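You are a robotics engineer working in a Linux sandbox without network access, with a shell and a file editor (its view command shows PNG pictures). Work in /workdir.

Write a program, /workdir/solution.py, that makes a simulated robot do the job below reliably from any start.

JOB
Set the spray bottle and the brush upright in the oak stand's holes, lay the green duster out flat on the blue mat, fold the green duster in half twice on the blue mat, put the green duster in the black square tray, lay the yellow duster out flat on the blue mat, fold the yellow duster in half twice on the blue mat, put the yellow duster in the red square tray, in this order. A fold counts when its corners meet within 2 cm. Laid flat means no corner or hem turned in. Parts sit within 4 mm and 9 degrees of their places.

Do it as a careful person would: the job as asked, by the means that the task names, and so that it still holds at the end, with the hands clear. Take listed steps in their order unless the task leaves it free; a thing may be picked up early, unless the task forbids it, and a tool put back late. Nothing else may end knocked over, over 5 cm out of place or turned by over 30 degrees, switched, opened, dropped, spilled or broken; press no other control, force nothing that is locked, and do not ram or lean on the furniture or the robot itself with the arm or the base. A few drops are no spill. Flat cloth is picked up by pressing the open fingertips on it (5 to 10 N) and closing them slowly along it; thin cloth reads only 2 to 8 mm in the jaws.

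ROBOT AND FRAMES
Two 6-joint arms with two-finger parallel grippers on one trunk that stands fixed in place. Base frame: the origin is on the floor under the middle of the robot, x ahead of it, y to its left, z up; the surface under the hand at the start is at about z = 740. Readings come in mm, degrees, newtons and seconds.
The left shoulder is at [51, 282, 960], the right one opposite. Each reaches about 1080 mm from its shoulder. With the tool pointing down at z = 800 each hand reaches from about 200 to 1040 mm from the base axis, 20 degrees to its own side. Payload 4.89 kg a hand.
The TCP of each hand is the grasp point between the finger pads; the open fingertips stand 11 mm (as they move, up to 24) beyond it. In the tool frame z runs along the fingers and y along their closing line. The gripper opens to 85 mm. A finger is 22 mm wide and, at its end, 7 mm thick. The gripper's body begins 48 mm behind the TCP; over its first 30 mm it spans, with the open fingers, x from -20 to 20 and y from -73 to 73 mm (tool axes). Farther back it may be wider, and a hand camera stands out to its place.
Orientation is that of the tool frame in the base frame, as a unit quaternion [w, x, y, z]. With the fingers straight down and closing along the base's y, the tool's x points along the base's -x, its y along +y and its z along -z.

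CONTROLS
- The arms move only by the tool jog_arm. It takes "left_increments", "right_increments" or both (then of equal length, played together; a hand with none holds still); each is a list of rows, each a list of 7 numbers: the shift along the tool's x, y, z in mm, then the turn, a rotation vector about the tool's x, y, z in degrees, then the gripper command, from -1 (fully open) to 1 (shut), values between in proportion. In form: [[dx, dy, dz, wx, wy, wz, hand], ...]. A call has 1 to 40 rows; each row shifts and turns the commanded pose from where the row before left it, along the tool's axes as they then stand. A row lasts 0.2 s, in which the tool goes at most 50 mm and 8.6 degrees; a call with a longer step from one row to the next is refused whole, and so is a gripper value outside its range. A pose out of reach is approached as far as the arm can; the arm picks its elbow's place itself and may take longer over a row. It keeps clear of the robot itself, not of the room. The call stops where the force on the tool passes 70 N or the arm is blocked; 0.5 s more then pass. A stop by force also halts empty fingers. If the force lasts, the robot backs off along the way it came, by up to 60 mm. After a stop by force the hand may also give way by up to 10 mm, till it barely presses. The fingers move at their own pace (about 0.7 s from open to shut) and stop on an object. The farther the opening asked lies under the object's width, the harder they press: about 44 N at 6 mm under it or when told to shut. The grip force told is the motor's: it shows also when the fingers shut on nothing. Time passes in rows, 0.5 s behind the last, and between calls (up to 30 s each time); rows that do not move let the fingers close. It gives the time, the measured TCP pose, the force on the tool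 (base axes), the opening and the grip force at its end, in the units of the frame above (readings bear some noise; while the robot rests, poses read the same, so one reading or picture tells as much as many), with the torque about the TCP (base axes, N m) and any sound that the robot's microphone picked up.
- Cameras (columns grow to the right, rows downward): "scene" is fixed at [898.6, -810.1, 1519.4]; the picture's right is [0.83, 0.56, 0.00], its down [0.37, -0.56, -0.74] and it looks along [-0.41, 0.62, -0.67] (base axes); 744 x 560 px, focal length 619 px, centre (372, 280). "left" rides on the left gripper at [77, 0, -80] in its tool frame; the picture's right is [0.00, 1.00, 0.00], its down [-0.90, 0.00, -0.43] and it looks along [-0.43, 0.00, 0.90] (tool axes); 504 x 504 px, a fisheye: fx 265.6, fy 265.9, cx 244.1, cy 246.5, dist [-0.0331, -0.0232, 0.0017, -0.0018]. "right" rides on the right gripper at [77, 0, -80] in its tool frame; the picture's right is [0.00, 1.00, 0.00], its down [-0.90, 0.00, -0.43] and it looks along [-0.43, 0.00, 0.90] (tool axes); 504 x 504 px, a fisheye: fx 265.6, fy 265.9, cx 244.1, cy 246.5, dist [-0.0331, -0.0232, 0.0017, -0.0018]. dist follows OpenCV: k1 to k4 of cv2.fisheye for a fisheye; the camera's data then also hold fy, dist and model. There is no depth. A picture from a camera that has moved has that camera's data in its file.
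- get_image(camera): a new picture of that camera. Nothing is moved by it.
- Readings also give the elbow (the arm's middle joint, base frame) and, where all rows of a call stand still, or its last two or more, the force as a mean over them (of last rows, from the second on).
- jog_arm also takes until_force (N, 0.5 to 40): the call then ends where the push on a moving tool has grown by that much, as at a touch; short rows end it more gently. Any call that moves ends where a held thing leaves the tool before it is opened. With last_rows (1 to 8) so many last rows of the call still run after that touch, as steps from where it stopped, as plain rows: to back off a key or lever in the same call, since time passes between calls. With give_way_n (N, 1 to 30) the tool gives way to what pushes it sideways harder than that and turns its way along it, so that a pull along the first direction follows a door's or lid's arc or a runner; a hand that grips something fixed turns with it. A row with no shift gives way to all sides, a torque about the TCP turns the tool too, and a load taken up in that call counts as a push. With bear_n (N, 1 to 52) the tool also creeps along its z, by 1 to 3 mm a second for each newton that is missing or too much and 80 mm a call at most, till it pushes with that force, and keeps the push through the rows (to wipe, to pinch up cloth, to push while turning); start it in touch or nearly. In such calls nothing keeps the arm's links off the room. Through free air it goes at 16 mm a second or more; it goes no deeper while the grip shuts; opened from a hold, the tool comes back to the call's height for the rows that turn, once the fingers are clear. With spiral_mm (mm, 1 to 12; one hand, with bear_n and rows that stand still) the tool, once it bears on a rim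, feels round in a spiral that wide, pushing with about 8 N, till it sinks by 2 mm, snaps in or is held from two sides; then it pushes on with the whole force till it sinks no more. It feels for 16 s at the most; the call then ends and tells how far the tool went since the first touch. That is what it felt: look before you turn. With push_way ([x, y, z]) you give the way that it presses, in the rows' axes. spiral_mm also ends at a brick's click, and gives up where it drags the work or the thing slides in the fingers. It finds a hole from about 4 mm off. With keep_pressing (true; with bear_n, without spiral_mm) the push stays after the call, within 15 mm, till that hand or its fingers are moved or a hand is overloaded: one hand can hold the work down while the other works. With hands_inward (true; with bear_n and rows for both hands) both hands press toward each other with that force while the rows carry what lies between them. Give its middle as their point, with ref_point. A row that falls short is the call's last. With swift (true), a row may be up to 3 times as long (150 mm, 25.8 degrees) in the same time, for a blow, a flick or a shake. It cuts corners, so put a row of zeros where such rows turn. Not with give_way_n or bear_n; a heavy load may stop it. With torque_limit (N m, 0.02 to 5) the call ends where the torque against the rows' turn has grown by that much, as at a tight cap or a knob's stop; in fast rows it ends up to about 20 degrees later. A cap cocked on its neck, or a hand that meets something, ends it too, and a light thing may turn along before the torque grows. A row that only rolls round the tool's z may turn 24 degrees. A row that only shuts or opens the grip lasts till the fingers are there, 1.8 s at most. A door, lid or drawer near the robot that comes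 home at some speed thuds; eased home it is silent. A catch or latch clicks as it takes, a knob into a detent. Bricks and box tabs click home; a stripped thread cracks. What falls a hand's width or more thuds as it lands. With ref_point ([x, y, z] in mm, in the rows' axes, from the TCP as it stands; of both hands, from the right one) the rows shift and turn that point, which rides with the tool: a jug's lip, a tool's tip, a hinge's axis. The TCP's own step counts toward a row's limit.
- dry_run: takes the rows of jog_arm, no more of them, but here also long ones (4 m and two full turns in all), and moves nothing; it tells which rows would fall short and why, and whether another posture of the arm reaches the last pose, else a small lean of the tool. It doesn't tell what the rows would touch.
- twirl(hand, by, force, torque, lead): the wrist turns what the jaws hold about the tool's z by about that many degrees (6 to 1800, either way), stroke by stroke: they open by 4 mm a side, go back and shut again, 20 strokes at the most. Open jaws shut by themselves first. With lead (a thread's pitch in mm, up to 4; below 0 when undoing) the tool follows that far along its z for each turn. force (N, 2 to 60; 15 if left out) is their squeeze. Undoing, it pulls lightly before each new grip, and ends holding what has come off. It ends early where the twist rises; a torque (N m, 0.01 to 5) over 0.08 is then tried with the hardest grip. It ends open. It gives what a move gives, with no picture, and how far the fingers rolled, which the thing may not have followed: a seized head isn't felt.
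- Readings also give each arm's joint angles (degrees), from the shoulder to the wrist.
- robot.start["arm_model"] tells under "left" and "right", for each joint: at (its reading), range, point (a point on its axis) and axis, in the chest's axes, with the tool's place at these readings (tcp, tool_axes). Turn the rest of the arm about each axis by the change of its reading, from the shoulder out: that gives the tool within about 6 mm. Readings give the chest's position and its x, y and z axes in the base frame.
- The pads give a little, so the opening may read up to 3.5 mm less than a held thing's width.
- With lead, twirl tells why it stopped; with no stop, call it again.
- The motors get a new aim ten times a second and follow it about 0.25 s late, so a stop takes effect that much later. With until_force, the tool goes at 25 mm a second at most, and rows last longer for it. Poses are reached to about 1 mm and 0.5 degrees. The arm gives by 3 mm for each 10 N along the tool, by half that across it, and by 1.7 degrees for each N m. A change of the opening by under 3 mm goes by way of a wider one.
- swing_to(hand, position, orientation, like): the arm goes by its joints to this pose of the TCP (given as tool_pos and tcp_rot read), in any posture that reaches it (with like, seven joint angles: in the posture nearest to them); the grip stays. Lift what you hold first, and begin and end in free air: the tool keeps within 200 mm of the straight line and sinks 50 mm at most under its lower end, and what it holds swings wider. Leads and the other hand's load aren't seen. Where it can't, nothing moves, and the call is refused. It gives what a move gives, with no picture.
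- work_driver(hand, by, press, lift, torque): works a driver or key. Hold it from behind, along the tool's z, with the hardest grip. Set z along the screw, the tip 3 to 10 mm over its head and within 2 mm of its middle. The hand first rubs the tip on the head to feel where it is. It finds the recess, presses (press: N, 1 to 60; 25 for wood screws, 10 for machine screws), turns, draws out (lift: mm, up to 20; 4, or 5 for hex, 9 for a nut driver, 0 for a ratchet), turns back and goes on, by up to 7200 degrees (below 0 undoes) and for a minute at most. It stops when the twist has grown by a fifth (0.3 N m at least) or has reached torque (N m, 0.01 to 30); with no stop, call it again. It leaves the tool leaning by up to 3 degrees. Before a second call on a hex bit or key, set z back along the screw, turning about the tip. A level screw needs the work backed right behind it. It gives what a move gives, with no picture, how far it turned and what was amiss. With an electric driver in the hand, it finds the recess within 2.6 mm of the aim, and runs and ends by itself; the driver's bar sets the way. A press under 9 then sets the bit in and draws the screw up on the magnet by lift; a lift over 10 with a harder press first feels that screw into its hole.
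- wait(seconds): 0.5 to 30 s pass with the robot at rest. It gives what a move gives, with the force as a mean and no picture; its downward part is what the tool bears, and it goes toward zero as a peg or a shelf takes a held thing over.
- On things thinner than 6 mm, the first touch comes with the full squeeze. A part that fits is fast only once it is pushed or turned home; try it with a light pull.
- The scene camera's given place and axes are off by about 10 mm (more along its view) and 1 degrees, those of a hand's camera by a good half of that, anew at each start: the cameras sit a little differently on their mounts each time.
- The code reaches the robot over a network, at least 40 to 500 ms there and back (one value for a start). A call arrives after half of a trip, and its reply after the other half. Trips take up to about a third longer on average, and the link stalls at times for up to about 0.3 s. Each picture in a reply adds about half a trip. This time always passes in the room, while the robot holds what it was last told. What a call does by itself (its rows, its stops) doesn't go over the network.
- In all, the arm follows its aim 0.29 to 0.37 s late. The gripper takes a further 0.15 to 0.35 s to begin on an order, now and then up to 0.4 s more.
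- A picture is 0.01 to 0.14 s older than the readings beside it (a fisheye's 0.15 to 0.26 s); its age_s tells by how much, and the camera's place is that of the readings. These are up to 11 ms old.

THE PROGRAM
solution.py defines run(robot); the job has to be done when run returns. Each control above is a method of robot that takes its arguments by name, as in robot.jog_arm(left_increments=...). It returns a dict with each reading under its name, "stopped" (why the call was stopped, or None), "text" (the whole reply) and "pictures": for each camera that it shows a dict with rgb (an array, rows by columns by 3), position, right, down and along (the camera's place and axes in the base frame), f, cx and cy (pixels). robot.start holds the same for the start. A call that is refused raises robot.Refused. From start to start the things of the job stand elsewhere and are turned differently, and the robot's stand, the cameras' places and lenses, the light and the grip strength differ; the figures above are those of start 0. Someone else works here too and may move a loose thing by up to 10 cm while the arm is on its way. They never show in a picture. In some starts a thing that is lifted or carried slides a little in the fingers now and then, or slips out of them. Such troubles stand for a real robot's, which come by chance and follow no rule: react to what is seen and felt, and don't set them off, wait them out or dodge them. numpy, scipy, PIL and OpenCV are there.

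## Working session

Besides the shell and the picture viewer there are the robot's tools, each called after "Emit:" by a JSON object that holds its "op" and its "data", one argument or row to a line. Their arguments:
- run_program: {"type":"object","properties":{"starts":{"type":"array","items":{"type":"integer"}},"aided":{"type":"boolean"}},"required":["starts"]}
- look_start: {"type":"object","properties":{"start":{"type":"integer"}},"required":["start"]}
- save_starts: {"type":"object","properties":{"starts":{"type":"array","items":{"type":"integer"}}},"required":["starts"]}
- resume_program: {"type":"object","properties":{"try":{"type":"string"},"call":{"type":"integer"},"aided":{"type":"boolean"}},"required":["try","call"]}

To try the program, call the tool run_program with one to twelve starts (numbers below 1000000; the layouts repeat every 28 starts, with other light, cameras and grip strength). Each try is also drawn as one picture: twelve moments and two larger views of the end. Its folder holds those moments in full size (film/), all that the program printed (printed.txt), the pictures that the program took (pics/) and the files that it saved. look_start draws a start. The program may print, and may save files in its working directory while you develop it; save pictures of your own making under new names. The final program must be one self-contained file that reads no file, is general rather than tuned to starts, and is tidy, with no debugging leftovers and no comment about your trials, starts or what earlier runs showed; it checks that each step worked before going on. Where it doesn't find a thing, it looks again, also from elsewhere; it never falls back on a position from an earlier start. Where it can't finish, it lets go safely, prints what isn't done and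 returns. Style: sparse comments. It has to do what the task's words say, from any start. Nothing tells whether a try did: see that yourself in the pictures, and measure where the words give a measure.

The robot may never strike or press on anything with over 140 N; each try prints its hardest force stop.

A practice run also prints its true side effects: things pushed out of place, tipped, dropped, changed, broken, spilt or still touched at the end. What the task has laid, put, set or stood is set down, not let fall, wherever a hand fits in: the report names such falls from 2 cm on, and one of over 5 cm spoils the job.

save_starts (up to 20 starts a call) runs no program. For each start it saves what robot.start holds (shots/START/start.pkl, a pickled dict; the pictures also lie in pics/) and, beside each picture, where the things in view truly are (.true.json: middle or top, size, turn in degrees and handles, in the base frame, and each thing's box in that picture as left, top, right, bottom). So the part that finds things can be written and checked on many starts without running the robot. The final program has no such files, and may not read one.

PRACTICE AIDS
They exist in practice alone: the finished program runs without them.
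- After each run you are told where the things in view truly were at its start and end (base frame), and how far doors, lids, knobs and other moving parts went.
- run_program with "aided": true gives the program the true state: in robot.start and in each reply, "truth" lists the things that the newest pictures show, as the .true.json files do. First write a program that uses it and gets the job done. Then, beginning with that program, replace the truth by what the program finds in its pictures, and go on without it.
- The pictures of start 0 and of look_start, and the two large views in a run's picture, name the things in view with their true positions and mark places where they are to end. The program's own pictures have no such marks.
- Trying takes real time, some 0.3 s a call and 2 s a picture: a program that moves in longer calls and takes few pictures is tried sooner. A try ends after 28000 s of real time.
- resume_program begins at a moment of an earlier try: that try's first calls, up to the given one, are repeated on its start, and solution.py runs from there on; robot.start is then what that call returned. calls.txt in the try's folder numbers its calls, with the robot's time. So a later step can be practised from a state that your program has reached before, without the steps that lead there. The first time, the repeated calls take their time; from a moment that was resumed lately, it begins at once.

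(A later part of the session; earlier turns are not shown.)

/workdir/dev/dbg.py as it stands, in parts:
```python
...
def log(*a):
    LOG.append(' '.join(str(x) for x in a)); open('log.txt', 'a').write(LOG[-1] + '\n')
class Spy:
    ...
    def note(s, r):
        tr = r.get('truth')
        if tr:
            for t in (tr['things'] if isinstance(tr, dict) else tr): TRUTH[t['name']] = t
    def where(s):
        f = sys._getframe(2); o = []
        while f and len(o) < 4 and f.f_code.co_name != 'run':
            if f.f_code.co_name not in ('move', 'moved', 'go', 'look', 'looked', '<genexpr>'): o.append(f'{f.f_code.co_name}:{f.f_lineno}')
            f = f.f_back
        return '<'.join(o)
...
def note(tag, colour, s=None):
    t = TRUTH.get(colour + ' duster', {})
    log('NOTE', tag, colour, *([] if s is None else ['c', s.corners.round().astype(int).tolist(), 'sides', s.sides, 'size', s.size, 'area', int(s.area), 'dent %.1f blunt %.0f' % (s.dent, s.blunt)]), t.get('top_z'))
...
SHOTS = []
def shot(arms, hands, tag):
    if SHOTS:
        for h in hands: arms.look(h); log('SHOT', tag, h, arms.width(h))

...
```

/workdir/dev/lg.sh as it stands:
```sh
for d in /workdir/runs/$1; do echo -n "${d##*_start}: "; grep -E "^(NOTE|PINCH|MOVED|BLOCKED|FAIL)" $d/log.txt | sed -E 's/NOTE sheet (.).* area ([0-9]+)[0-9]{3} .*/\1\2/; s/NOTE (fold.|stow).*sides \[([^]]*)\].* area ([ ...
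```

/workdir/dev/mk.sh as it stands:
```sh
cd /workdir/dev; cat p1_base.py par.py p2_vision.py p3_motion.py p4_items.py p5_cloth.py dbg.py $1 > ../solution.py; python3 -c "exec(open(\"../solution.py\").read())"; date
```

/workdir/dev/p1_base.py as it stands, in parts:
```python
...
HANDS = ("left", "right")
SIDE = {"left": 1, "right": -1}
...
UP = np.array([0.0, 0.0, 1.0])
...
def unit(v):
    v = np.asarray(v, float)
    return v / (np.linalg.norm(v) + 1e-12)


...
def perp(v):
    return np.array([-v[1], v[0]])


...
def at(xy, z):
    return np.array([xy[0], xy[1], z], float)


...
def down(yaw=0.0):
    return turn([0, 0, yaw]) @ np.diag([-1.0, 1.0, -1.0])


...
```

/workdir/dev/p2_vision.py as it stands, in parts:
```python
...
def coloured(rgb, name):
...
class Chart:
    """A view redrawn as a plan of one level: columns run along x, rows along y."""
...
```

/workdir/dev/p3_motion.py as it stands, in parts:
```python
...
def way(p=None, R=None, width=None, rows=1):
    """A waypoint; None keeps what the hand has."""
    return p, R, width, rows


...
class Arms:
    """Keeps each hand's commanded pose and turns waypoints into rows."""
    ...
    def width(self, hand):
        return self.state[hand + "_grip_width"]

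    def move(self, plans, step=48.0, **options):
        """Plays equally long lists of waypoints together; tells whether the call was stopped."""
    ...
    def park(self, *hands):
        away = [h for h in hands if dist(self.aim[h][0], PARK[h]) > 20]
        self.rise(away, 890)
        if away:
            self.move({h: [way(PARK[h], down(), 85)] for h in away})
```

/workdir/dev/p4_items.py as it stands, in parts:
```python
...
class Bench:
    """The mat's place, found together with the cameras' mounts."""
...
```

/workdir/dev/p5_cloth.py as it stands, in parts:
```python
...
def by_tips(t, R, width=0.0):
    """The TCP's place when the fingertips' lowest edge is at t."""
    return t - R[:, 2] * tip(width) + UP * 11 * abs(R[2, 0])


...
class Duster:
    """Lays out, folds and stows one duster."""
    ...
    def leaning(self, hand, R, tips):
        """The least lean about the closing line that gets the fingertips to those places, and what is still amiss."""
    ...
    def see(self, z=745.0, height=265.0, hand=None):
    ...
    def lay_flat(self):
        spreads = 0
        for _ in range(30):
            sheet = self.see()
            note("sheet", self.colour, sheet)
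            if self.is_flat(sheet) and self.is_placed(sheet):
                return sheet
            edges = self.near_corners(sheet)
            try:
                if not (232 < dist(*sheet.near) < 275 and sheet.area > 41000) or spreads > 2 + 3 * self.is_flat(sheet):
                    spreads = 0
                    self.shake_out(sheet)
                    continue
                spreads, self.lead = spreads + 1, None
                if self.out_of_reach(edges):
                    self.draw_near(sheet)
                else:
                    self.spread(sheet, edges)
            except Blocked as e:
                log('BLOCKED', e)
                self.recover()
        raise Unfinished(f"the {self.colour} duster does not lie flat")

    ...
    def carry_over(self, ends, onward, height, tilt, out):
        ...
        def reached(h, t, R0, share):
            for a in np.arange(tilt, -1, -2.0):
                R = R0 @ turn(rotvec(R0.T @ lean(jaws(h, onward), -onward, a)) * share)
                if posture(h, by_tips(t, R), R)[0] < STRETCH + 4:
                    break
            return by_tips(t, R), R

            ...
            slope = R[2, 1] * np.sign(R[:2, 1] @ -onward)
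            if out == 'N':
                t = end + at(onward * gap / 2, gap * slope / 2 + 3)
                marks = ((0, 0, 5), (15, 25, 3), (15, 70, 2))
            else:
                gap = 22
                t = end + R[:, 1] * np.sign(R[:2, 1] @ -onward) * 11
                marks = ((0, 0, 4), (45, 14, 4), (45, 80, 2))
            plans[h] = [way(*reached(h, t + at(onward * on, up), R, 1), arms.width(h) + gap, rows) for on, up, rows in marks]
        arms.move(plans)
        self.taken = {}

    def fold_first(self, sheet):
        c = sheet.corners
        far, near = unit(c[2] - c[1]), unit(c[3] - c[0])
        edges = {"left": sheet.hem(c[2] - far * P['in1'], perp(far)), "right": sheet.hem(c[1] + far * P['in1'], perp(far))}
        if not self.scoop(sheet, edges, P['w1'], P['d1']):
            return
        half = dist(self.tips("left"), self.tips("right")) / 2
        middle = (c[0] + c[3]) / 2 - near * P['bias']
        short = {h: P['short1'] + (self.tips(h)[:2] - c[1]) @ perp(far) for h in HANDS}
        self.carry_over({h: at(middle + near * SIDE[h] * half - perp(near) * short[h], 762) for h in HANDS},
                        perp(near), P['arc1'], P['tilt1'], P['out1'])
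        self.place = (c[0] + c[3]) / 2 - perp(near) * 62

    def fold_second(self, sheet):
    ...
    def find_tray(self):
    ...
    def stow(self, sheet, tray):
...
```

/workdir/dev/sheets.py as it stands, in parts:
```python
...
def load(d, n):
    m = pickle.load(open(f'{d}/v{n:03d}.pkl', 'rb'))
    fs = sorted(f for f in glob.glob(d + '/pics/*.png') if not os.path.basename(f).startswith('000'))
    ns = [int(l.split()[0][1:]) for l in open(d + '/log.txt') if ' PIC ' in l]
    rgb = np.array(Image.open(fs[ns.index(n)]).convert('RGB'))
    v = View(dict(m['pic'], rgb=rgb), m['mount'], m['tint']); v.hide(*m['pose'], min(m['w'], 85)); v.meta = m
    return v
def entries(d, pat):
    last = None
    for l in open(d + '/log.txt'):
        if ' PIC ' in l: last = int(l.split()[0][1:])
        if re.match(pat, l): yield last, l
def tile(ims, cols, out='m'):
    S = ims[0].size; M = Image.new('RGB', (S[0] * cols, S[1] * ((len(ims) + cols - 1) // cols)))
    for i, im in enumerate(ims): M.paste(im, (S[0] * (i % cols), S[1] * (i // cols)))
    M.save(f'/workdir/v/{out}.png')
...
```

```bash
cd /workdir/dev; for s in 23 7 6; do grep -E "fold_first|NOTE fold1" ../runs/021_start$s/log.txt | cut -c1-230 | sed 's/fold_first/ff/'; echo; done; ls ../runs/021_start23 | head -20 | tr '\n' ' '
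```

```text
#36 t=90.2 scoop:787<ff:962  | l [889.6, 93.3, 830.6] F[0.7, 0.1, -0.4] w29.6 | r [893.8, -105.2, 829.5] F[0.7, 0.1, 0.2] w30.3  
#37 PIC right scoop:788<ff:962
#38 t=92.2 scoop:792<ff:962  | l [889.6, 93.2, 782.2] F[0.3, -0.3, -0.2] w29.6 | r [892.6, -104.8, 779.7] F[0.1, 0.2, -0.1] w30.3  
#39 t=94.7 scoop:793<ff:962 {'bear_n': 7} | l [889.9, 92.8, 768.5] F[-1.1, -0.1, 7.2] w30.3 | r [892.8, -104.7, 768.6] F[-0.7, 0.1, 6.8] w30.9  
#40 t=97.4 scoop:794<ff:962 {'bear_n': 7} | l [877.2, 92.6, 769.5] F[1.5, 0.1, 5.8] w3.4 | r [880.9, -104.6, 769.4] F[1.0, -0.3, 6.2] w5.3  
#41 t=101.9 carry_over:942<ff:967  | l [669.7, 92.7, 779.4] F[-0.6, 0.8, 0.2] w2.5 | r [664.9, -106.5, 778.3] F[0.6, 0.0, 1.1] w2.5  
#42 t=104.8 carry_over:955<ff:967  | l [641.8, 90.2, 858.5] F[0.7, -0.4, -0.1] w32.4 | r [635.5, -107.2, 860.6] F[-0.3, 0.1, 0.0] w33.2  
NOTE fold1 green c [[646, -136], [772, -131], [776, 134], [647, 123]] sides [126.1 265.  128.9 259.5] size [132.1 273.9] area 32945 dent 7.1 blunt 19 761.0
#121 t=292.7 scoop:787<ff:962  | l [892.1, 93.6, 827.9] F[0.0, 0.1, -0.4] w29.9 | r [880.5, -102.3, 828.3] F[0.5, 0.4, 0.1] w29.6  
#122 PIC right scoop:788<ff:962
#123 t=294.7 scoop:792<ff:962  | l [892.6, 93.2, 779.8] F[0.4, -0.9, 0.1] w29.9 | r [878.8, -101.3, 781.2] F[-0.4, 0.1, 0.4] w29.6  
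#124 t=297.2 scoop:793<ff:962 {'bear_n': 7} | l [892.3, 92.8, 768.1] F[-0.4, 0.0, 7.6] w30.7 | r [878.9, -101.2, 768.4] F[-0.7, -0.6, 8.0] w29.9  
#125 t=299.9 scoop:794<ff:962 {'bear_n': 7} | l [880.1, 93.1, 768.9] F[1.5, -0.8, 7.2] w5.3 | r [866.6, -100.4, 769.2] F[0.8, 1.2, 7.0] w5.7  
#126 t=304.4 carry_over:942<ff:967  | l [656.3, 88.7, 778.5] F[1.5, 0.4, 1.1] w3.2 | r [659.5, -104.8, 778.8] F[-0.2, 0.9, 0.6] w4.2  
#127 t=307.3 carry_over:955<ff:967  | l [626.1, 89.7, 862.1] F[0.8, 0.4, -0.2] w32.7 | r [628.8, -105.0, 859.2] F[0.8, -0.3, 0.5] w34.4  
NOTE fold1 yellow c [[641, -145], [761, -123], [725, 143], [591, 104]] sides [122.4 269.  139.1 253.9] size [140.9 273.2] area 34424 dent 4.0 blunt 19 763.0

#36 t=90.5 scoop:787<ff:962  | l [849.1, 130.7, 828.4] F[-0.4, -0.6, 0.5] w29.7 | r [844.0, -67.2, 830.6] F[0.0, 1.1, -0.8] w30.0  
#37 PIC right scoop:788<ff:962
#38 t=92.6 scoop:792<ff:962  | l [849.6, 130.8, 780.4] F[-0.4, 0.1, -0.3] w29.7 | r [845.4, -67.1, 782.5] F[-0.3, 0.0, 0.6] w30.0  
#39 t=95.2 scoop:793<ff:962 {'bear_n': 7} | l [850.3, 130.6, 768.2] F[-1.0, 0.8, 8.3] w30.0 | r [845.8, -66.8, 768.4] F[-1.3, -0.7, 6.7] w30.3  
#40 t=97.9 scoop:794<ff:962 {'bear_n': 7} | l [837.6, 130.9, 769.2] F[1.5, -0.4, 7.6] w3.9 | r [833.5, -66.5, 769.1] F[1.9, 0.3, 7.2] w4.9  
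#41 t=102.4 carry_over:942<ff:967  | l [622.3, 127.3, 778.2] F[-0.1, 0.8, 0.2] w3.2 | r [620.3, -68.2, 779.0] F[0.2, 0.4, 0.3] w3.6  
#42 t=105.3 carry_over:955<ff:967  | l [592.3, 129.0, 861.2] F[0.0, 0.4, -0.2] w33.3 | r [589.5, -69.0, 860.0] F[0.3, 0.0, -0.6] w33.6  
NOTE fold1 green c [[605, -104], [726, -94], [727, 172], [598, 155]] sides [120.9 266.  130.1 258.6] size [130.8 277.2] area 33245 dent 4.5 blunt 28 759.0
#107 t=253.3 scoop:787<ff:962  | l [837.6, 123.7, 827.8] F[-0.3, 1.0, -0.4] w29.7 | r [844.3, -66.2, 829.2] F[0.6, 0.2, 0.3] w30.4  
#108 PIC right scoop:788<ff:962
#109 t=255.4 scoop:792<ff:962  | l [838.4, 124.1, 779.8] F[0.4, -1.0, 0.3] w29.7 | r [844.3, -67.4, 780.4] F[-0.2, -0.6, -0.3] w29.7  
#110 t=257.9 scoop:793<ff:962 {'bear_n': 7} | l [838.5, 124.5, 768.5] F[-0.8, 0.4, 7.1] w30.0 | r [845.0, -67.4, 768.5] F[0.5, -0.2, 6.9] w30.5  
#111 t=260.6 scoop:794<ff:962 {'bear_n': 7} | l [825.6, 124.5, 769.4] F[2.3, 0.3, 7.0] w5.3 | r [831.9, -67.4, 769.1] F[-0.9, 0.8, 8.3] w3.4  
#112 t=265.1 carry_over:942<ff:967  | l [622.5, 119.5, 777.8] F[-0.3, -0.5, 0.3] w5.3 | r [621.0, -70.9, 778.0] F[0.3, -0.4, 1.3] w2.6  
#113 t=267.9 carry_over:955<ff:967  | l [590.7, 119.8, 860.5] F[0.2, 0.0, 0.8] w35.7 | r [591.3, -70.9, 860.5] F[0.5, -0.2, -0.2] w32.5  
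NOTE fold1 yellow c [[574, -96], [700, -103], [723, 166], [596, 157]] sides [126.7 269.5 127.3 254. ] size [131.  276.5] area 32555 dent 9.1 blunt 22 761.0

#40 t=87.1 scoop:787<ff:962  | l [768.3, 128.7, 828.0] F[0.4, -1.1, 0.8] w30.5 | r [764.7, -63.0, 830.6] F[0.5, 0.8, -0.1] w30.5  
#41 PIC right scoop:788<ff:962
#42 t=88.9 scoop:792<ff:962  | l [770.0, 129.0, 780.0] F[-0.3, -0.4, 0.0] w30.5 | r [764.9, -63.2, 781.9] F[-0.4, -0.3, 0.3] w30.5  
#43 t=91.2 scoop:793<ff:962 {'bear_n': 7} | l [770.8, 129.2, 768.3] F[-1.1, 0.2, 5.8] w31.2 | r [765.3, -63.3, 768.5] F[-1.2, -1.3, 7.0] w30.8  
#44 t=93.7 scoop:794<ff:962 {'bear_n': 7} | l [758.3, 129.4, 769.4] F[1.0, 0.8, 6.1] w4.3 | r [753.3, -62.8, 770.3] F[1.8, 0.2, 8.3] w3.0  
#45 t=98.1 carry_over:942<ff:967  | l [546.5, 131.3, 779.2] F[-0.4, -0.2, 0.4] w3.3 | r [540.4, -66.0, 778.0] F[-0.2, 0.6, 0.2] w2.5  
#46 t=100.9 carry_over:955<ff:967  | l [508.0, 128.0, 867.1] F[-0.7, 0.3, -0.9] w24.9 | r [508.2, -63.6, 868.4] F[1.0, 0.2, 0.2] w24.8  
NOTE fold1 green c [[520, -99], [646, -92], [650, 174], [519, 160]] sides [125.7 266.  131.2 259. ] size [131. 275.] area 33240 dent 5.7 blunt 23 759.0
#123 t=272.4 scoop:787<ff:962  | l [770.0, 135.2, 828.2] F[0.5, -0.5, -0.8] w30.1 | r [756.9, -59.5, 834.5] F[-0.8, 0.1, 0.4] w29.8  
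#124 PIC right scoop:788<ff:962
#125 t=274.1 scoop:792<ff:962  | l [770.5, 135.8, 780.6] F[0.6, 0.6, 0.4] w30.1 | r [757.1, -61.1, 781.2] F[-1.1, -0.5, -0.2] w29.8  
#126 t=276.5 scoop:793<ff:962 {'bear_n': 7} | l [771.2, 135.7, 768.4] F[-0.8, 1.4, 6.3] w30.4 | r [757.7, -61.1, 768.5] F[-2.2, -1.3, 7.0] w30.5  
#127 t=279.2 scoop:794<ff:962 {'bear_n': 7} | l [758.9, 135.8, 769.0] F[1.8, -0.3, 7.1] w5.0 | r [745.1, -59.7, 769.1] F[0.8, 0.4, 7.3] w4.0  
#128 t=283.5 carry_over:942<ff:967  | l [535.5, 131.6, 782.1] F[-0.6, 0.1, 2.4] w2.4 | r [529.7, -64.3, 779.6] F[-0.1, 0.2, 0.4] w3.8  
#129 t=286.3 carry_over:955<ff:967  | l [499.6, 133.8, 862.5] F[-0.6, 0.5, -0.7] w24.6 | r [494.7, -63.5, 865.4] F[1.0, 0.6, 0.7] w25.7  
NOTE fold1 yellow c [[513, -96], [635, -90], [636, 178], [500, 157]] sides [122.1 268.  137.6 253.3] size [138.2 276.2] area 34746 dent 2.9 blunt 22 763.0

calls.txt err.txt film film.png log.txt pics printed.txt solution.py v003.pkl v005.pkl v007.pkl v009.pkl v012.pkl v014.pkl v016.pkl v019.pkl v021.pkl v023.pkl v035.pkl v037.pkl 
```

```bash
cd /workdir/dev; python3 sheets.py '021*' 'NOTE (fold1) yellow' 160 750 3 420
```

```text
(no output)
```

View /workdir/v/m.png

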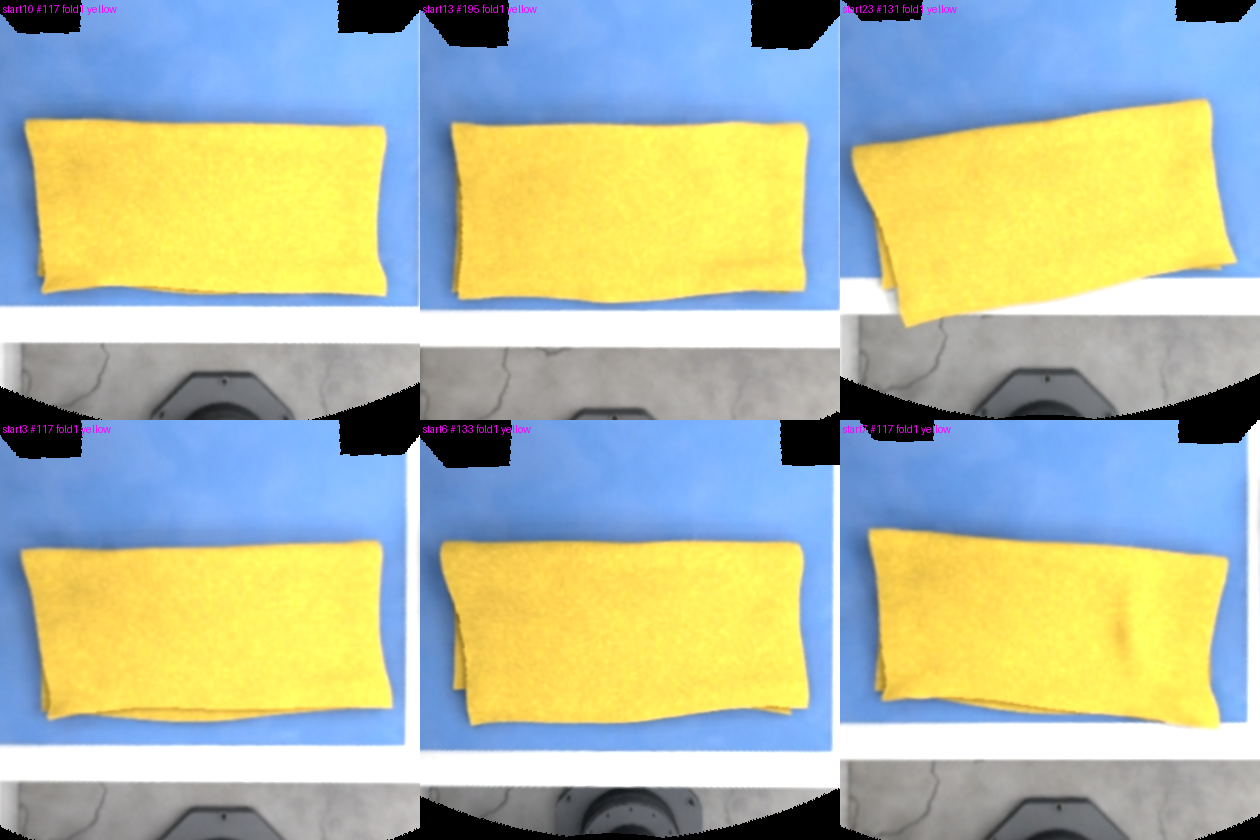

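```bash
cd /workdir/dev; cat shots.py; python3 - <<'E'
s=open('p5_cloth.py').read()
old="""            plans[h] = [way(*reached(h, t + at(onward * on, up), R, 1), arms.width(h) + gap, rows) for on, up, rows in marks]
        arms.move(plans)
"""
new="""            plans[h] = [way(*reached(h, t + at(onward * on, up), R, 1), arms.width(h) + gap, rows) for on, up, rows in marks]
        if SHOTS:
            for i in range(3):
                arms.move({h: p[i:i + 1] for h, p in plans.items()})
                shot(arms, ends, f'out{i}')
        else:
            arms.move(plans)
"""
assert old in s
s=s.replace(old,new)
old="""    def fold_first(self, sheet):"""
new="""    def stroke(self, strokes, force, z=765):
        \"\"\"Slides the top layer with shut fingertips, each from a place by a shift.\"\"\"
        arms, plans = self.arms, {}
        arms.park(*set(HANDS) - set(strokes))
        for h, (p, shift) in strokes.items():
            R, _ = self.leaning(h, down(-90 * SIDE[h]), [at(p, z + 40), at(p, z - 15), at(p + shift, z - 15)])
            plans[h] = [way(by_tips(at(p, z + 60), R), R, 0), way(by_tips(at(p, z), R), rows=4), way(rows=1)]
        arms.move(plans)
        arms.move({h: [way(rows=8)] for h in strokes}, bear_n=force)
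        arms.move({h: [way(arms.aim[h][0] + at(shift, 0)), way(rows=2)] for h, (_, shift) in strokes.items()}, 4, bear_n=force)
        shot(arms, strokes, 'stroked')
        arms.move({h: [way(arms.aim[h][0] + UP * 60, rows=4)] for h in strokes})

    def fold_first(self, sheet):"""
s=s.replace(old,new)
open('p5_cloth.py','w').write(s)
E
cat > m_x1.py <<'E'
COLS = (('green', 'black'), ('yellow', 'red'))
def run(robot):
    arms = Arms(Spy(robot))
    bench = Bench(arms)
    for colour, tray in COLS:
        try:
            d = Duster(arms, bench, colour, tray)
            for force in ((2, 4) if colour == 'green' else (1, 2, 3, 5)):
                s = d.lay_flat()
                SHOTS.append(1); d.fold_first(s); SHOTS.clear()
                s = d.see(750, 240); note('fold1', colour, s)
                c = s.corners; u = unit(c[3] - c[0]); x = -perp(u)
                log('STROKE', force)
                d.stroke({'left': (c[3] - u * 35 + x * 35, x * 70), 'right': (c[0] + u * 35 + x * 35, x * 70)}, force)
                s = d.see(750, 240); note('strok', colour, s)
            s = d.lay_flat()
            d.fold_first(s)
            s = d.see(750, 240); note('fold1', colour, s)
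            if colour == 'yellow': break
            d.fold_second(s)
            t = d.find_tray()
            s = d.see(758, 195, 'right'); note('fold2', colour, s)
            d.stow(s, t)
        except (Unfinished, Blocked) as e:
            print('FAIL', e); log('FAIL', e); break
    arms.park(*HANDS)
E
sed -i 's/for _ in range(30):/for _ in range(P.get("tries", 6)):/' p5_cloth.py
sh mk.sh m_x1.py
```

```text
from sheets import *
ims = []; cols = int(sys.argv[3]); S = int(sys.argv[4]); box = tuple(map(int, sys.argv[5].split(',')))
for d in sorted(glob.glob('/workdir/runs/' + sys.argv[1])):
  for h in HANDS:
    for n, l in entries(d, sys.argv[2]):
        v = load(d, n)
        if v.meta['hand'] != h: continue
        im = Image.fromarray(np.uint8(np.clip(v.rgb * 1.15, 0, 1) ** .8 * 255)).crop(box).resize((S, S * (box[3] - box[1]) // (box[2] - box[0])), Image.LANCZOS)
        ImageDraw.Draw(im).text((3, 3), f'{d.split("_")[-1]} #{n} ' + ' '.join(l.split()[1:3]), fill=(255, 0, 255)); ims.append(im)
tile(ims, cols)
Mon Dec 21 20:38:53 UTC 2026
```

Emit:
{"op": "run_program", "data": {
  "starts": [7,10],
  "aided": true
}}

```text
start 7: the program ran to its end; ended at 883 s after 361 calls; force stops 0; side effects: none; picture: runs/022_start7/film.png
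truly, at the start (base frame, mm): oak stand middle [687.0, -396.0, 756.0], turned 169.0 degrees; spray bottle middle [885.0, -476.0, 790.0], turned 158.0 degrees; dusting brush middle [790.0, -460.0, 780.0], turned -69.0 degrees; green duster middle [675.0, 397.0, 751.0]; blue mat top [785.0, 45.0, 742.0], turned -90.0 degrees; duster tray black top [692.0, -232.0, 744.0], turned -88.0 degrees; yellow duster middle [906.0, 411.0, 753.0]; duster tray red top [913.0, -264.0, 744.0], turned -79.0 degrees; square tray middle [692.0, -232.0, 750.0], turned -88.0 degrees; square tray middle [913.0, -264.0, 750.0], turned -79.0 degrees
truly, at the end (base frame, mm): oak stand middle [687.0, -396.0, 756.0], turned 169.0 degrees; spray bottle middle [885.0, -476.0, 790.0], turned 158.0 degrees; dusting brush middle [790.0, -460.0, 780.0], turned -69.0 degrees; green duster middle [690.0, -154.0, 762.0]; blue mat top [785.0, 45.0, 742.0], turned -90.0 degrees; duster tray black top [692.0, -220.0, 744.0], turned -88.0 degrees; yellow duster middle [729.0, 39.0, 750.0]; duster tray red top [913.0, -264.0, 744.0], turned -79.0 degrees
FAIL the yellow duster does not lie flat

start 10: the program ran to its end; ended at 328 s after 141 calls; force stops 0; side effects: none; picture: runs/022_start10/film.png
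truly, at the start (base frame, mm): oak stand middle [687.0, -433.0, 756.0], turned -69.0 degrees; spray bottle middle [936.0, -482.0, 790.0], turned -53.0 degrees; dusting brush middle [867.0, -495.0, 780.0], turned 107.0 degrees; green duster middle [659.0, 361.0, 751.0]; blue mat top [785.0, 45.0, 742.0], turned -90.0 degrees; duster tray black top [654.0, -237.0, 744.0], turned -93.0 degrees; yellow duster middle [937.0, 402.0, 753.0]; duster tray red top [863.0, -284.0, 744.0], turned -78.0 degrees; square tray middle [654.0, -237.0, 750.0], turned -93.0 degrees; square tray middle [863.0, -284.0, 750.0], turned -78.0 degrees
truly, at the end (base frame, mm): oak stand middle [687.0, -433.0, 756.0], turned -69.0 degrees; spray bottle middle [936.0, -482.0, 790.0], turned -53.0 degrees; dusting brush middle [867.0, -495.0, 780.0], turned 107.0 degrees; green duster middle [736.0, 36.0, 754.0]; blue mat top [785.0, 45.0, 742.0], turned -90.0 degrees; duster tray black top [655.0, -237.0, 744.0], turned -93.0 degrees; yellow duster middle [937.0, 402.0, 753.0]; duster tray red top [863.0, -284.0, 744.0], turned -78.0 degrees
FAIL the green duster does not lie flat
```

```bash
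cd /workdir/dev; sh lg.sh '022*' | sed -E 's/NOTE strok ([a-z]*) c [^s]*sides/S/g' | cut -c1-1800; python3 sheets.py '022*' 'NOTE (fold1|strok)' 160 750 6 260; grep -h "stroke" ../runs/022_start7/log.txt | grep bear | cut -c1-200 | head -8
```

```text
10: g49 p[6,4] g66 p[6,6] f1[123 266 129 256]329 S [124 267 127 259] size [132 275] area 33099 dent 5 blunt 23 759 g34 p[3] g33 p[3] g30 p[2] g28 p[0] g28 p[7] g26 p[6] FAIL the green duster does not lie flat 
7: g49 p[5,6] g65 p[4,4] f1[122 265 127 258]330 S [121 266 128 258] size [132 275] area 33034 dent 4 blunt 26 759 g33 p[6] g28 p[4] g43 p[5] g50 p[5,6] g66 p[4,3] f1[127 268 135 249]332 S [128 267 135 250] size [136 272] area 33162 dent 7 blunt 18 760 g34 p[3] g36 p[4] g44 p[5,5] g65 p[5,4] f1[125 262 133 256]345 p[4] f2[120 253 126 245]314 p[9] y45 p[8] y63 p[5,6] y64 p[5,2] f1[114 269 128 250]320 S [121 264 127 254] size [130 269] area 32102 dent 5 blunt 18 775 y33 p[7] y34 p[3] y33 p[6] y33 p[5] y39 p[6] y32 p[3] FAIL the yellow duster does not lie flat 
#60 t=124.8 stroke:971 {'bear_n': 2} | l [637.6, 124.5, 781.6] F[0.1, -0.2, -0.5] w0.0 | r [640.6, -64.3, 781.9] F[0.4, 0.0, -0.5] w0.0  
#61 t=129.7 stroke:972 {'bear_n': 2} | l [707.2, 126.3, 772.8] F[-0.5, -0.4, 2.8] w0.0 | r [710.5, -62.5, 773.3] F[-0.9, 0.5, 1.7] w0.0  
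#143 t=323.3 stroke:971 {'bear_n': 4} | l [623.7, 118.1, 775.0] F[0.6, -0.3, 0.0] w0.0 | r [633.1, -59.3, 775.7] F[0.2, 0.5, 0.4] w0.0  
#144 t=328.2 stroke:972 {'bear_n': 4} | l [693.5, 121.9, 772.0] F[-1.7, -0.1, 5.0] w0.0 | r [703.1, -56.0, 772.0] F[-1.3, 0.5, 3.9] w0.0  
#280 t=652.1 stroke:971 {'bear_n': 1} | l [626.4, 115.6, 784.4] F[0.4, 0.0, -0.6] w0.0 | r [646.5, -62.7, 784.2] F[0.8, -0.4, 0.0] w0.2  
#281 t=657.0 stroke:972 {'bear_n': 1} | l [696.6, 123.4, 776.8] F[-0.8, -0.1, 0.5] w0.0 | r [716.8, -54.9, 775.7] F[0.2, 0.8, 0.2] w0.2  
```

View /workdir/v/m.png

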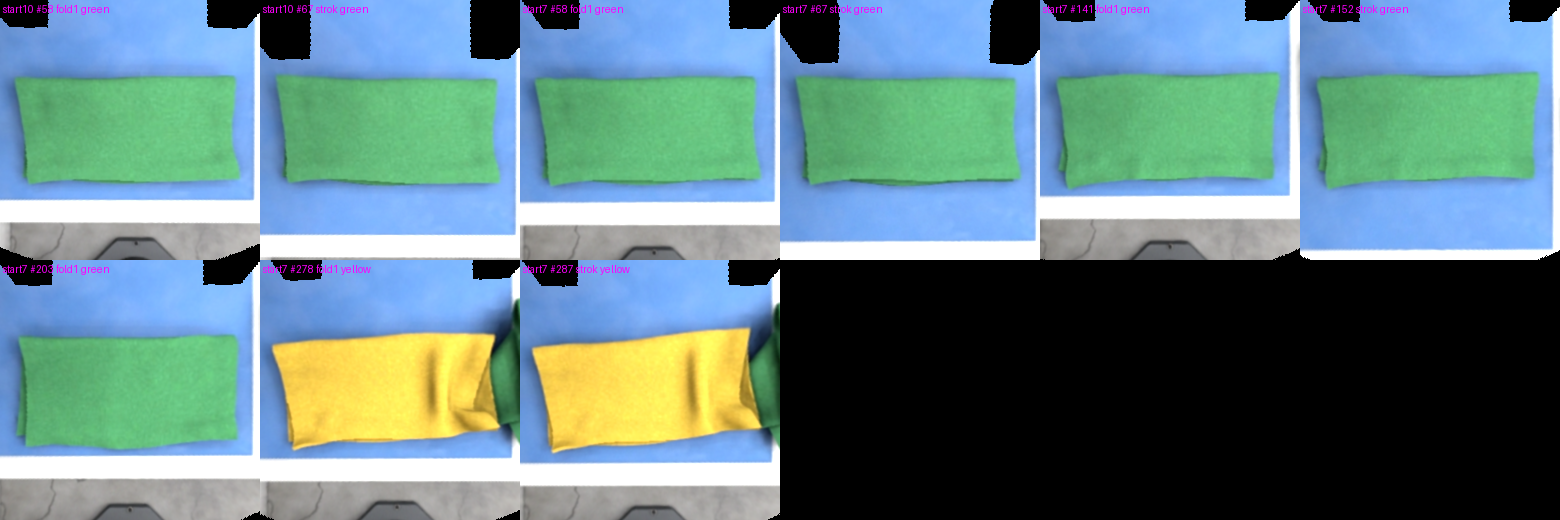

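```bash
cd /workdir/dev; python3 shots.py '022_start7' 'SHOT (closed|over|out0|out1|out2)' 5 300 100,150,400,400
```

```text
(no output)
```

View /workdir/v/m.png

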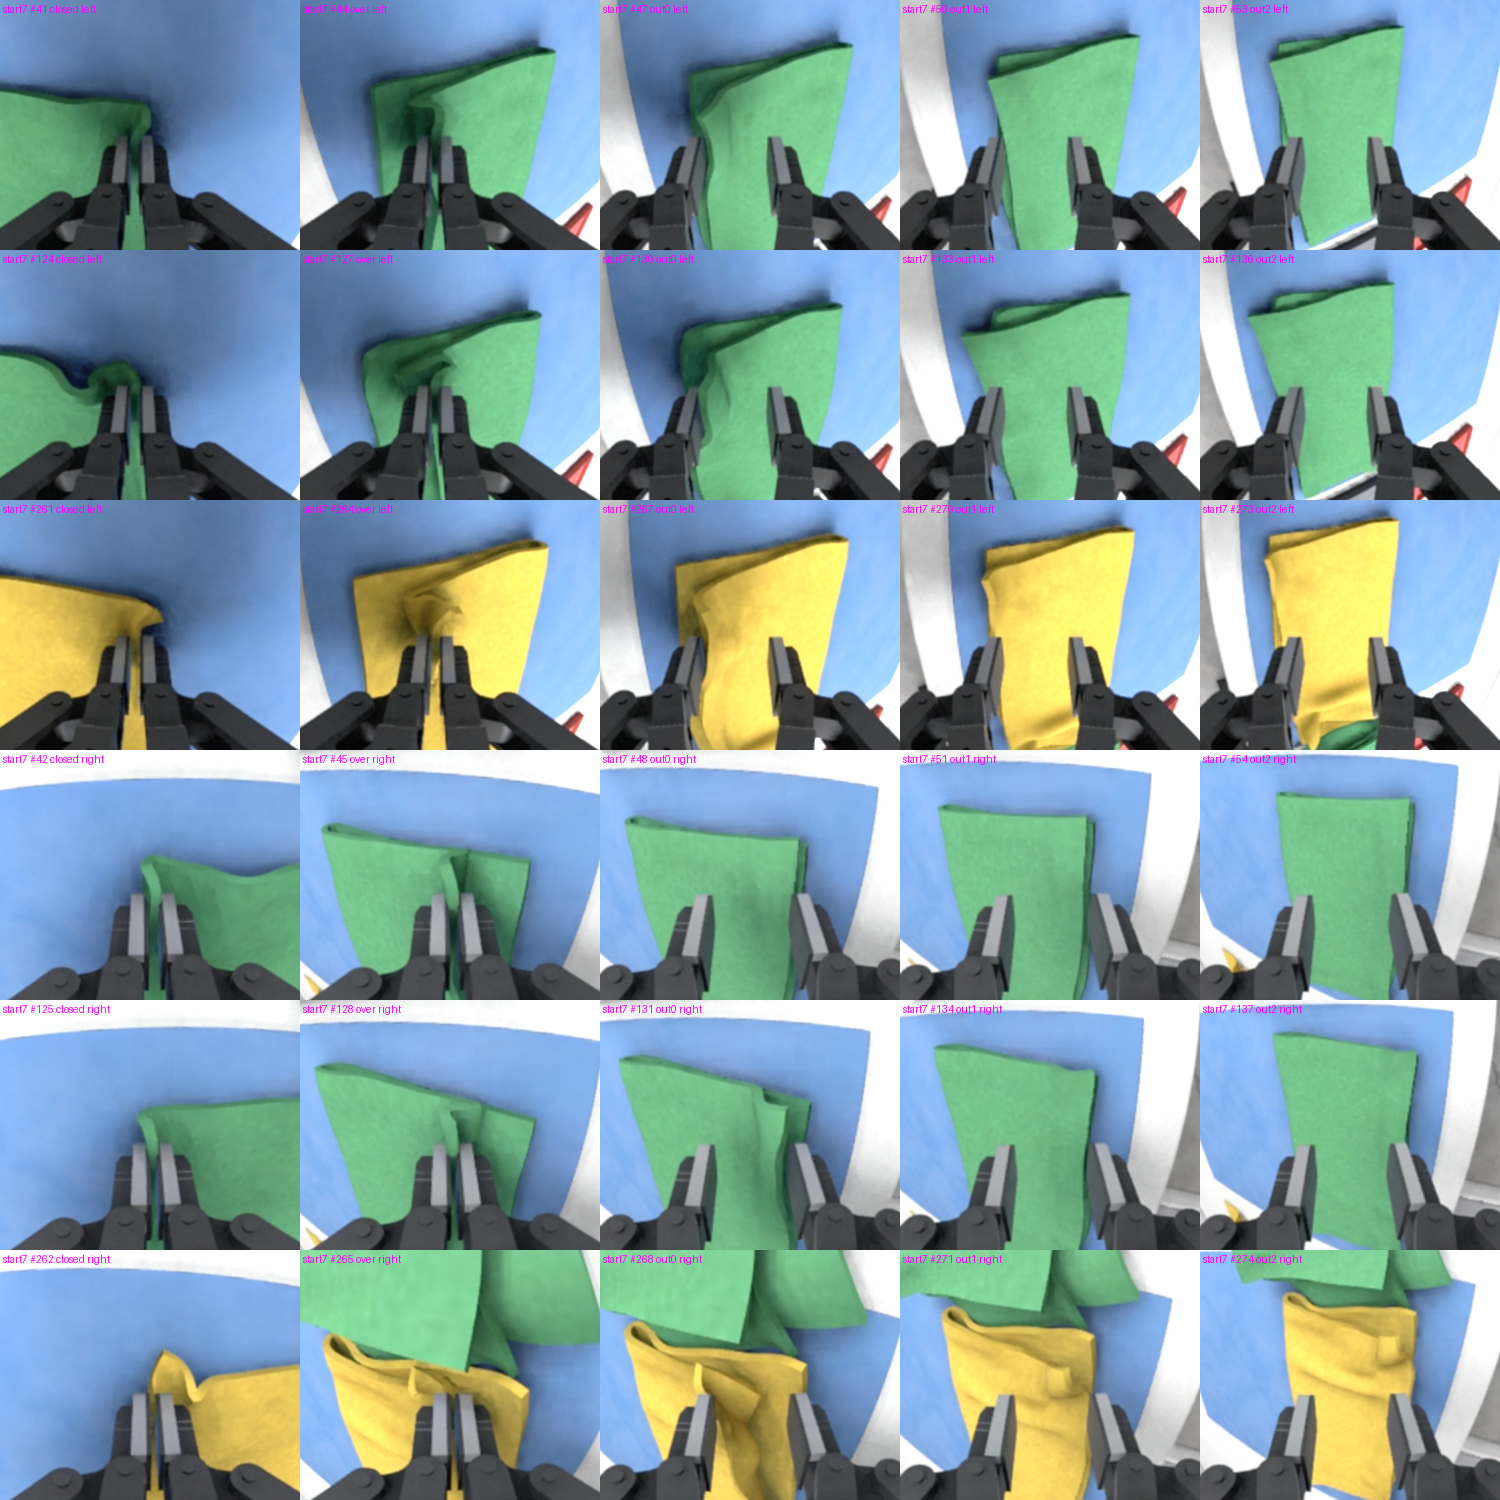

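```bash
cd /workdir/dev; cat > cor.py <<'E'
from sheets import *
ims = []; S = 200; reach = 50
for d in sorted(glob.glob('/workdir/runs/' + sys.argv[1])):
  for h in HANDS:
    c = None
    for n, l in entries(d, 'NOTE sheet|' + sys.argv[2]):
        if l.startswith('NOTE'): c = np.array(eval(re.search(r' c (\[\[.*?\]\])', l).group(1))); continue
        v = load(d, n)
        if v.meta['hand'] != h: continue
        m = c[3 if h == 'left' else 0]; cc = m + [15, -15 * SIDE[h]]
        ch = Chart(v, cc, reach, 746, 2 * reach / S); rgb = ch.rgb[:S, :S]
        g = rgb.sum(2); cl = coloured(rgb, 'green') | coloured(rgb, 'yellow'); ref = np.median(g[cl]) if cl.any() else 1
        k = np.clip(1 + 1.6 * (g / ref - 1), 0.1, 1.6) * ref / (g + 1e-6)
        rgb = np.where(cl[..., None], rgb * k[..., None] * 1.35 / ref, rgb)
        im = Image.fromarray(np.uint8(np.clip(rgb, 0, 1) ** .8 * 255).transpose(1, 0, 2)[::-1, ::-1].copy()); D = ImageDraw.Draw(im)
        px = lambda p: (S / 2 - (p[1] - cc[1]) * S / 2 / reach, S / 2 - (p[0] - cc[0]) * S / 2 / reach)
        x, y = px(m); D.ellipse((x - 2, y - 2, x + 2, y + 2), fill='red')
        for i in range(0, S, 20): D.line((i, S - 4, i, S), fill='black'); D.line((0, i, 4, i), fill='black')
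        D.text((6, 2), d.split('_')[-1][5:] + f' #{n} ' + ' '.join(l.split()[1:3]), fill=(255, 0, 255)); ims.append(im)
tile(ims, int(sys.argv[3]))
E
python3 cor.py '022*' 'SHOT (over|out0|out1|out2)' 8
```

```text
(no output)
```

View /workdir/v/m.png

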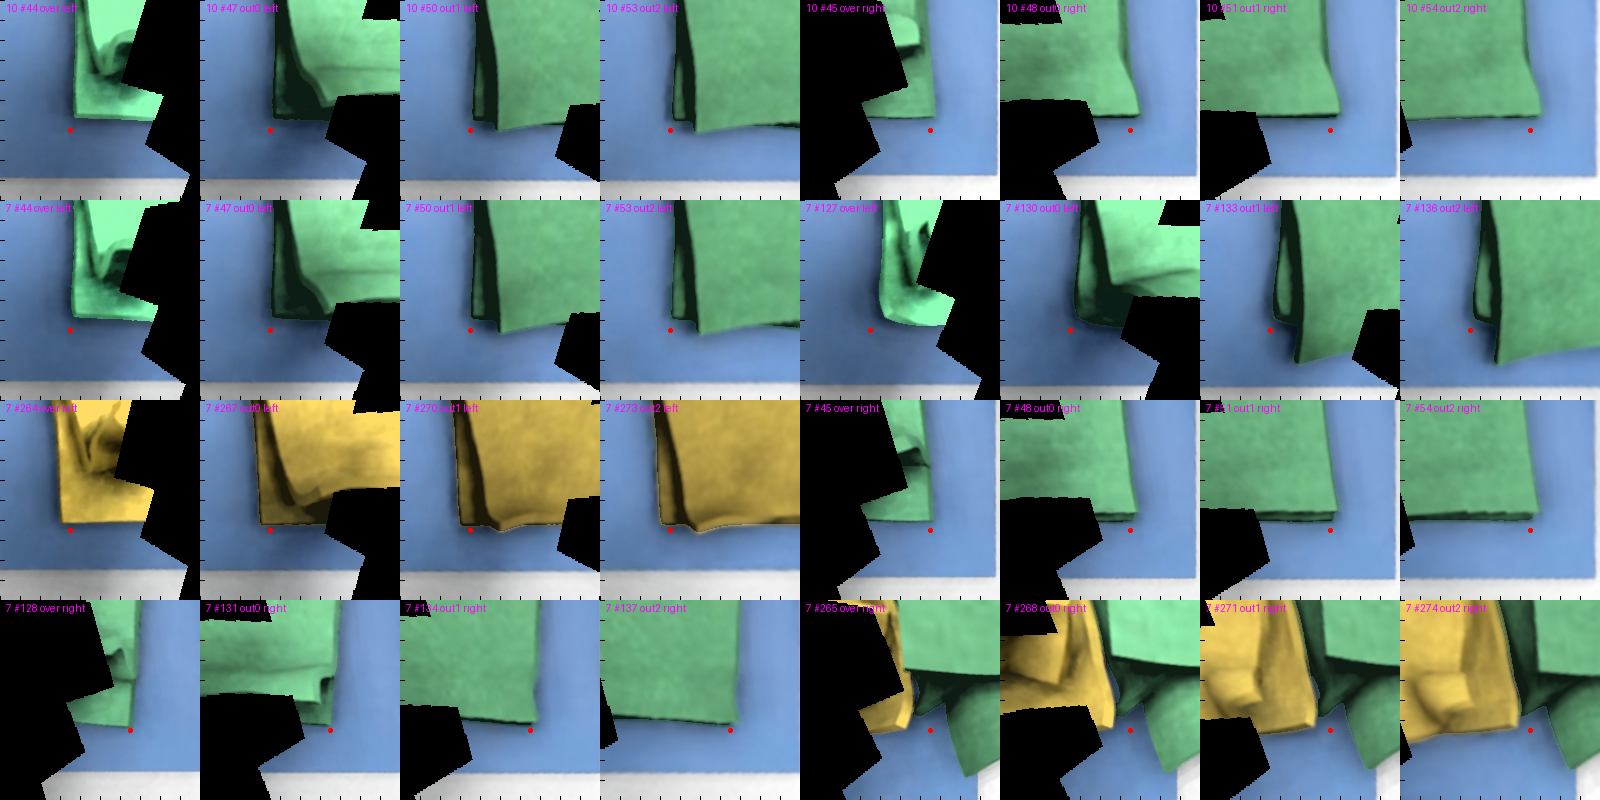

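```bash
cd /workdir/dev; grep -hE "^NOTE sheet.* area 6[0-9]{4} |NOTE fold1" ../runs/022_start7/log.txt | cut -c1-170; python3 - <<'E'
from sheets import *
ims=[]
for pat in ('022_start7','021_start23','021_start6','021_start7'):
    d='/workdir/runs/'+pat; prev=None
    for n,l in entries(d,'NOTE (sheet|fold1)'):
        if 'fold1' in l:
            pn,pl=prev; v=load(d,pn); c=np.array(eval(re.search(r' c (\[\[.*?\]\])', pl).group(1))).mean(0)
            S=300; ch=Chart(v,c,150,745,1.0); rgb=ch.rgb[:S,:S]
            g = rgb.sum(2); cl = coloured(rgb, 'green') | coloured(rgb, 'yellow'); ref = np.median(g[cl])
            k = np.clip(1 + 4 * (g / ref - 1), 0.1, 1.6) * ref / (g + 1e-6)
            rgb = np.where(cl[..., None], rgb * k[..., None] * 1.35 / ref, rgb)
            im = Image.fromarray(np.uint8(np.clip(rgb, 0, 1) ** .8 * 255).transpose(1, 0, 2)[::-1, ::-1].copy())
            ImageDraw.Draw(im).text((3,3),pat+' -> '+re.search(r'sides (\[.*?\])',l).group(1),fill=(255,0,255)); ims.append(im)
        prev=n,l
tile(ims,5)
E
```

```text
NOTE sheet green c [[599, -93], [855, -97], [858, 161], [602, 167]] sides [256.  258.  256.6 260.5] size [264.6 265.6] area 65974 dent 7.9 blunt 16 753.0
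NOTE fold1 green c [[607, -100], [729, -93], [729, 173], [603, 159]] sides [122.2 265.5 127.  258.4] size [130.8 273.8] area 33078 dent 4.4 blunt 26 759.0
NOTE sheet green c [[596, -90], [856, -96], [860, 158], [604, 165]] sides [260.1 254.5 257.1 255.6] size [268.  263.4] area 66229 dent 6.3 blunt 19 756.0
NOTE fold1 green c [[600, -97], [727, -104], [722, 164], [588, 152]] sides [127.7 268.  135.  249.3] size [135.8 274.3] area 33211 dent 7.4 blunt 18 760.0
NOTE sheet green c [[596, -87], [850, -89], [854, 162], [594, 170]] sides [254.5 251.5 260.6 256.5] size [267. 266.] area 65682 dent 6.6 blunt 17 752.0
NOTE fold1 green c [[599, -98], [724, -96], [723, 166], [590, 158]] sides [125.  262.5 133.2 256.6] size [137.6 271.5] area 34581 dent 1.8 blunt 30 758.0
NOTE sheet yellow c [[618, 223], [864, 262], [827, 506], [577, 468]] sides [249.2 246.3 252.8 248.9] size [259.3 256.2] area 63191 dent 5.1 blunt 19 752.0
NOTE sheet yellow c [[612, -103], [866, -91], [852, 158], [596, 151]] sides [254.8 249.4 256.1 254. ] size [265.5 264. ] area 64748 dent 8.5 blunt 18 763.0
NOTE fold1 yellow c [[615, -101], [729, -96], [715, 173], [590, 148]] sides [114.4 269.4 128.1 250.3] size [130.4 272.5] area 32008 dent 6.9 blunt 20 778.0
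```

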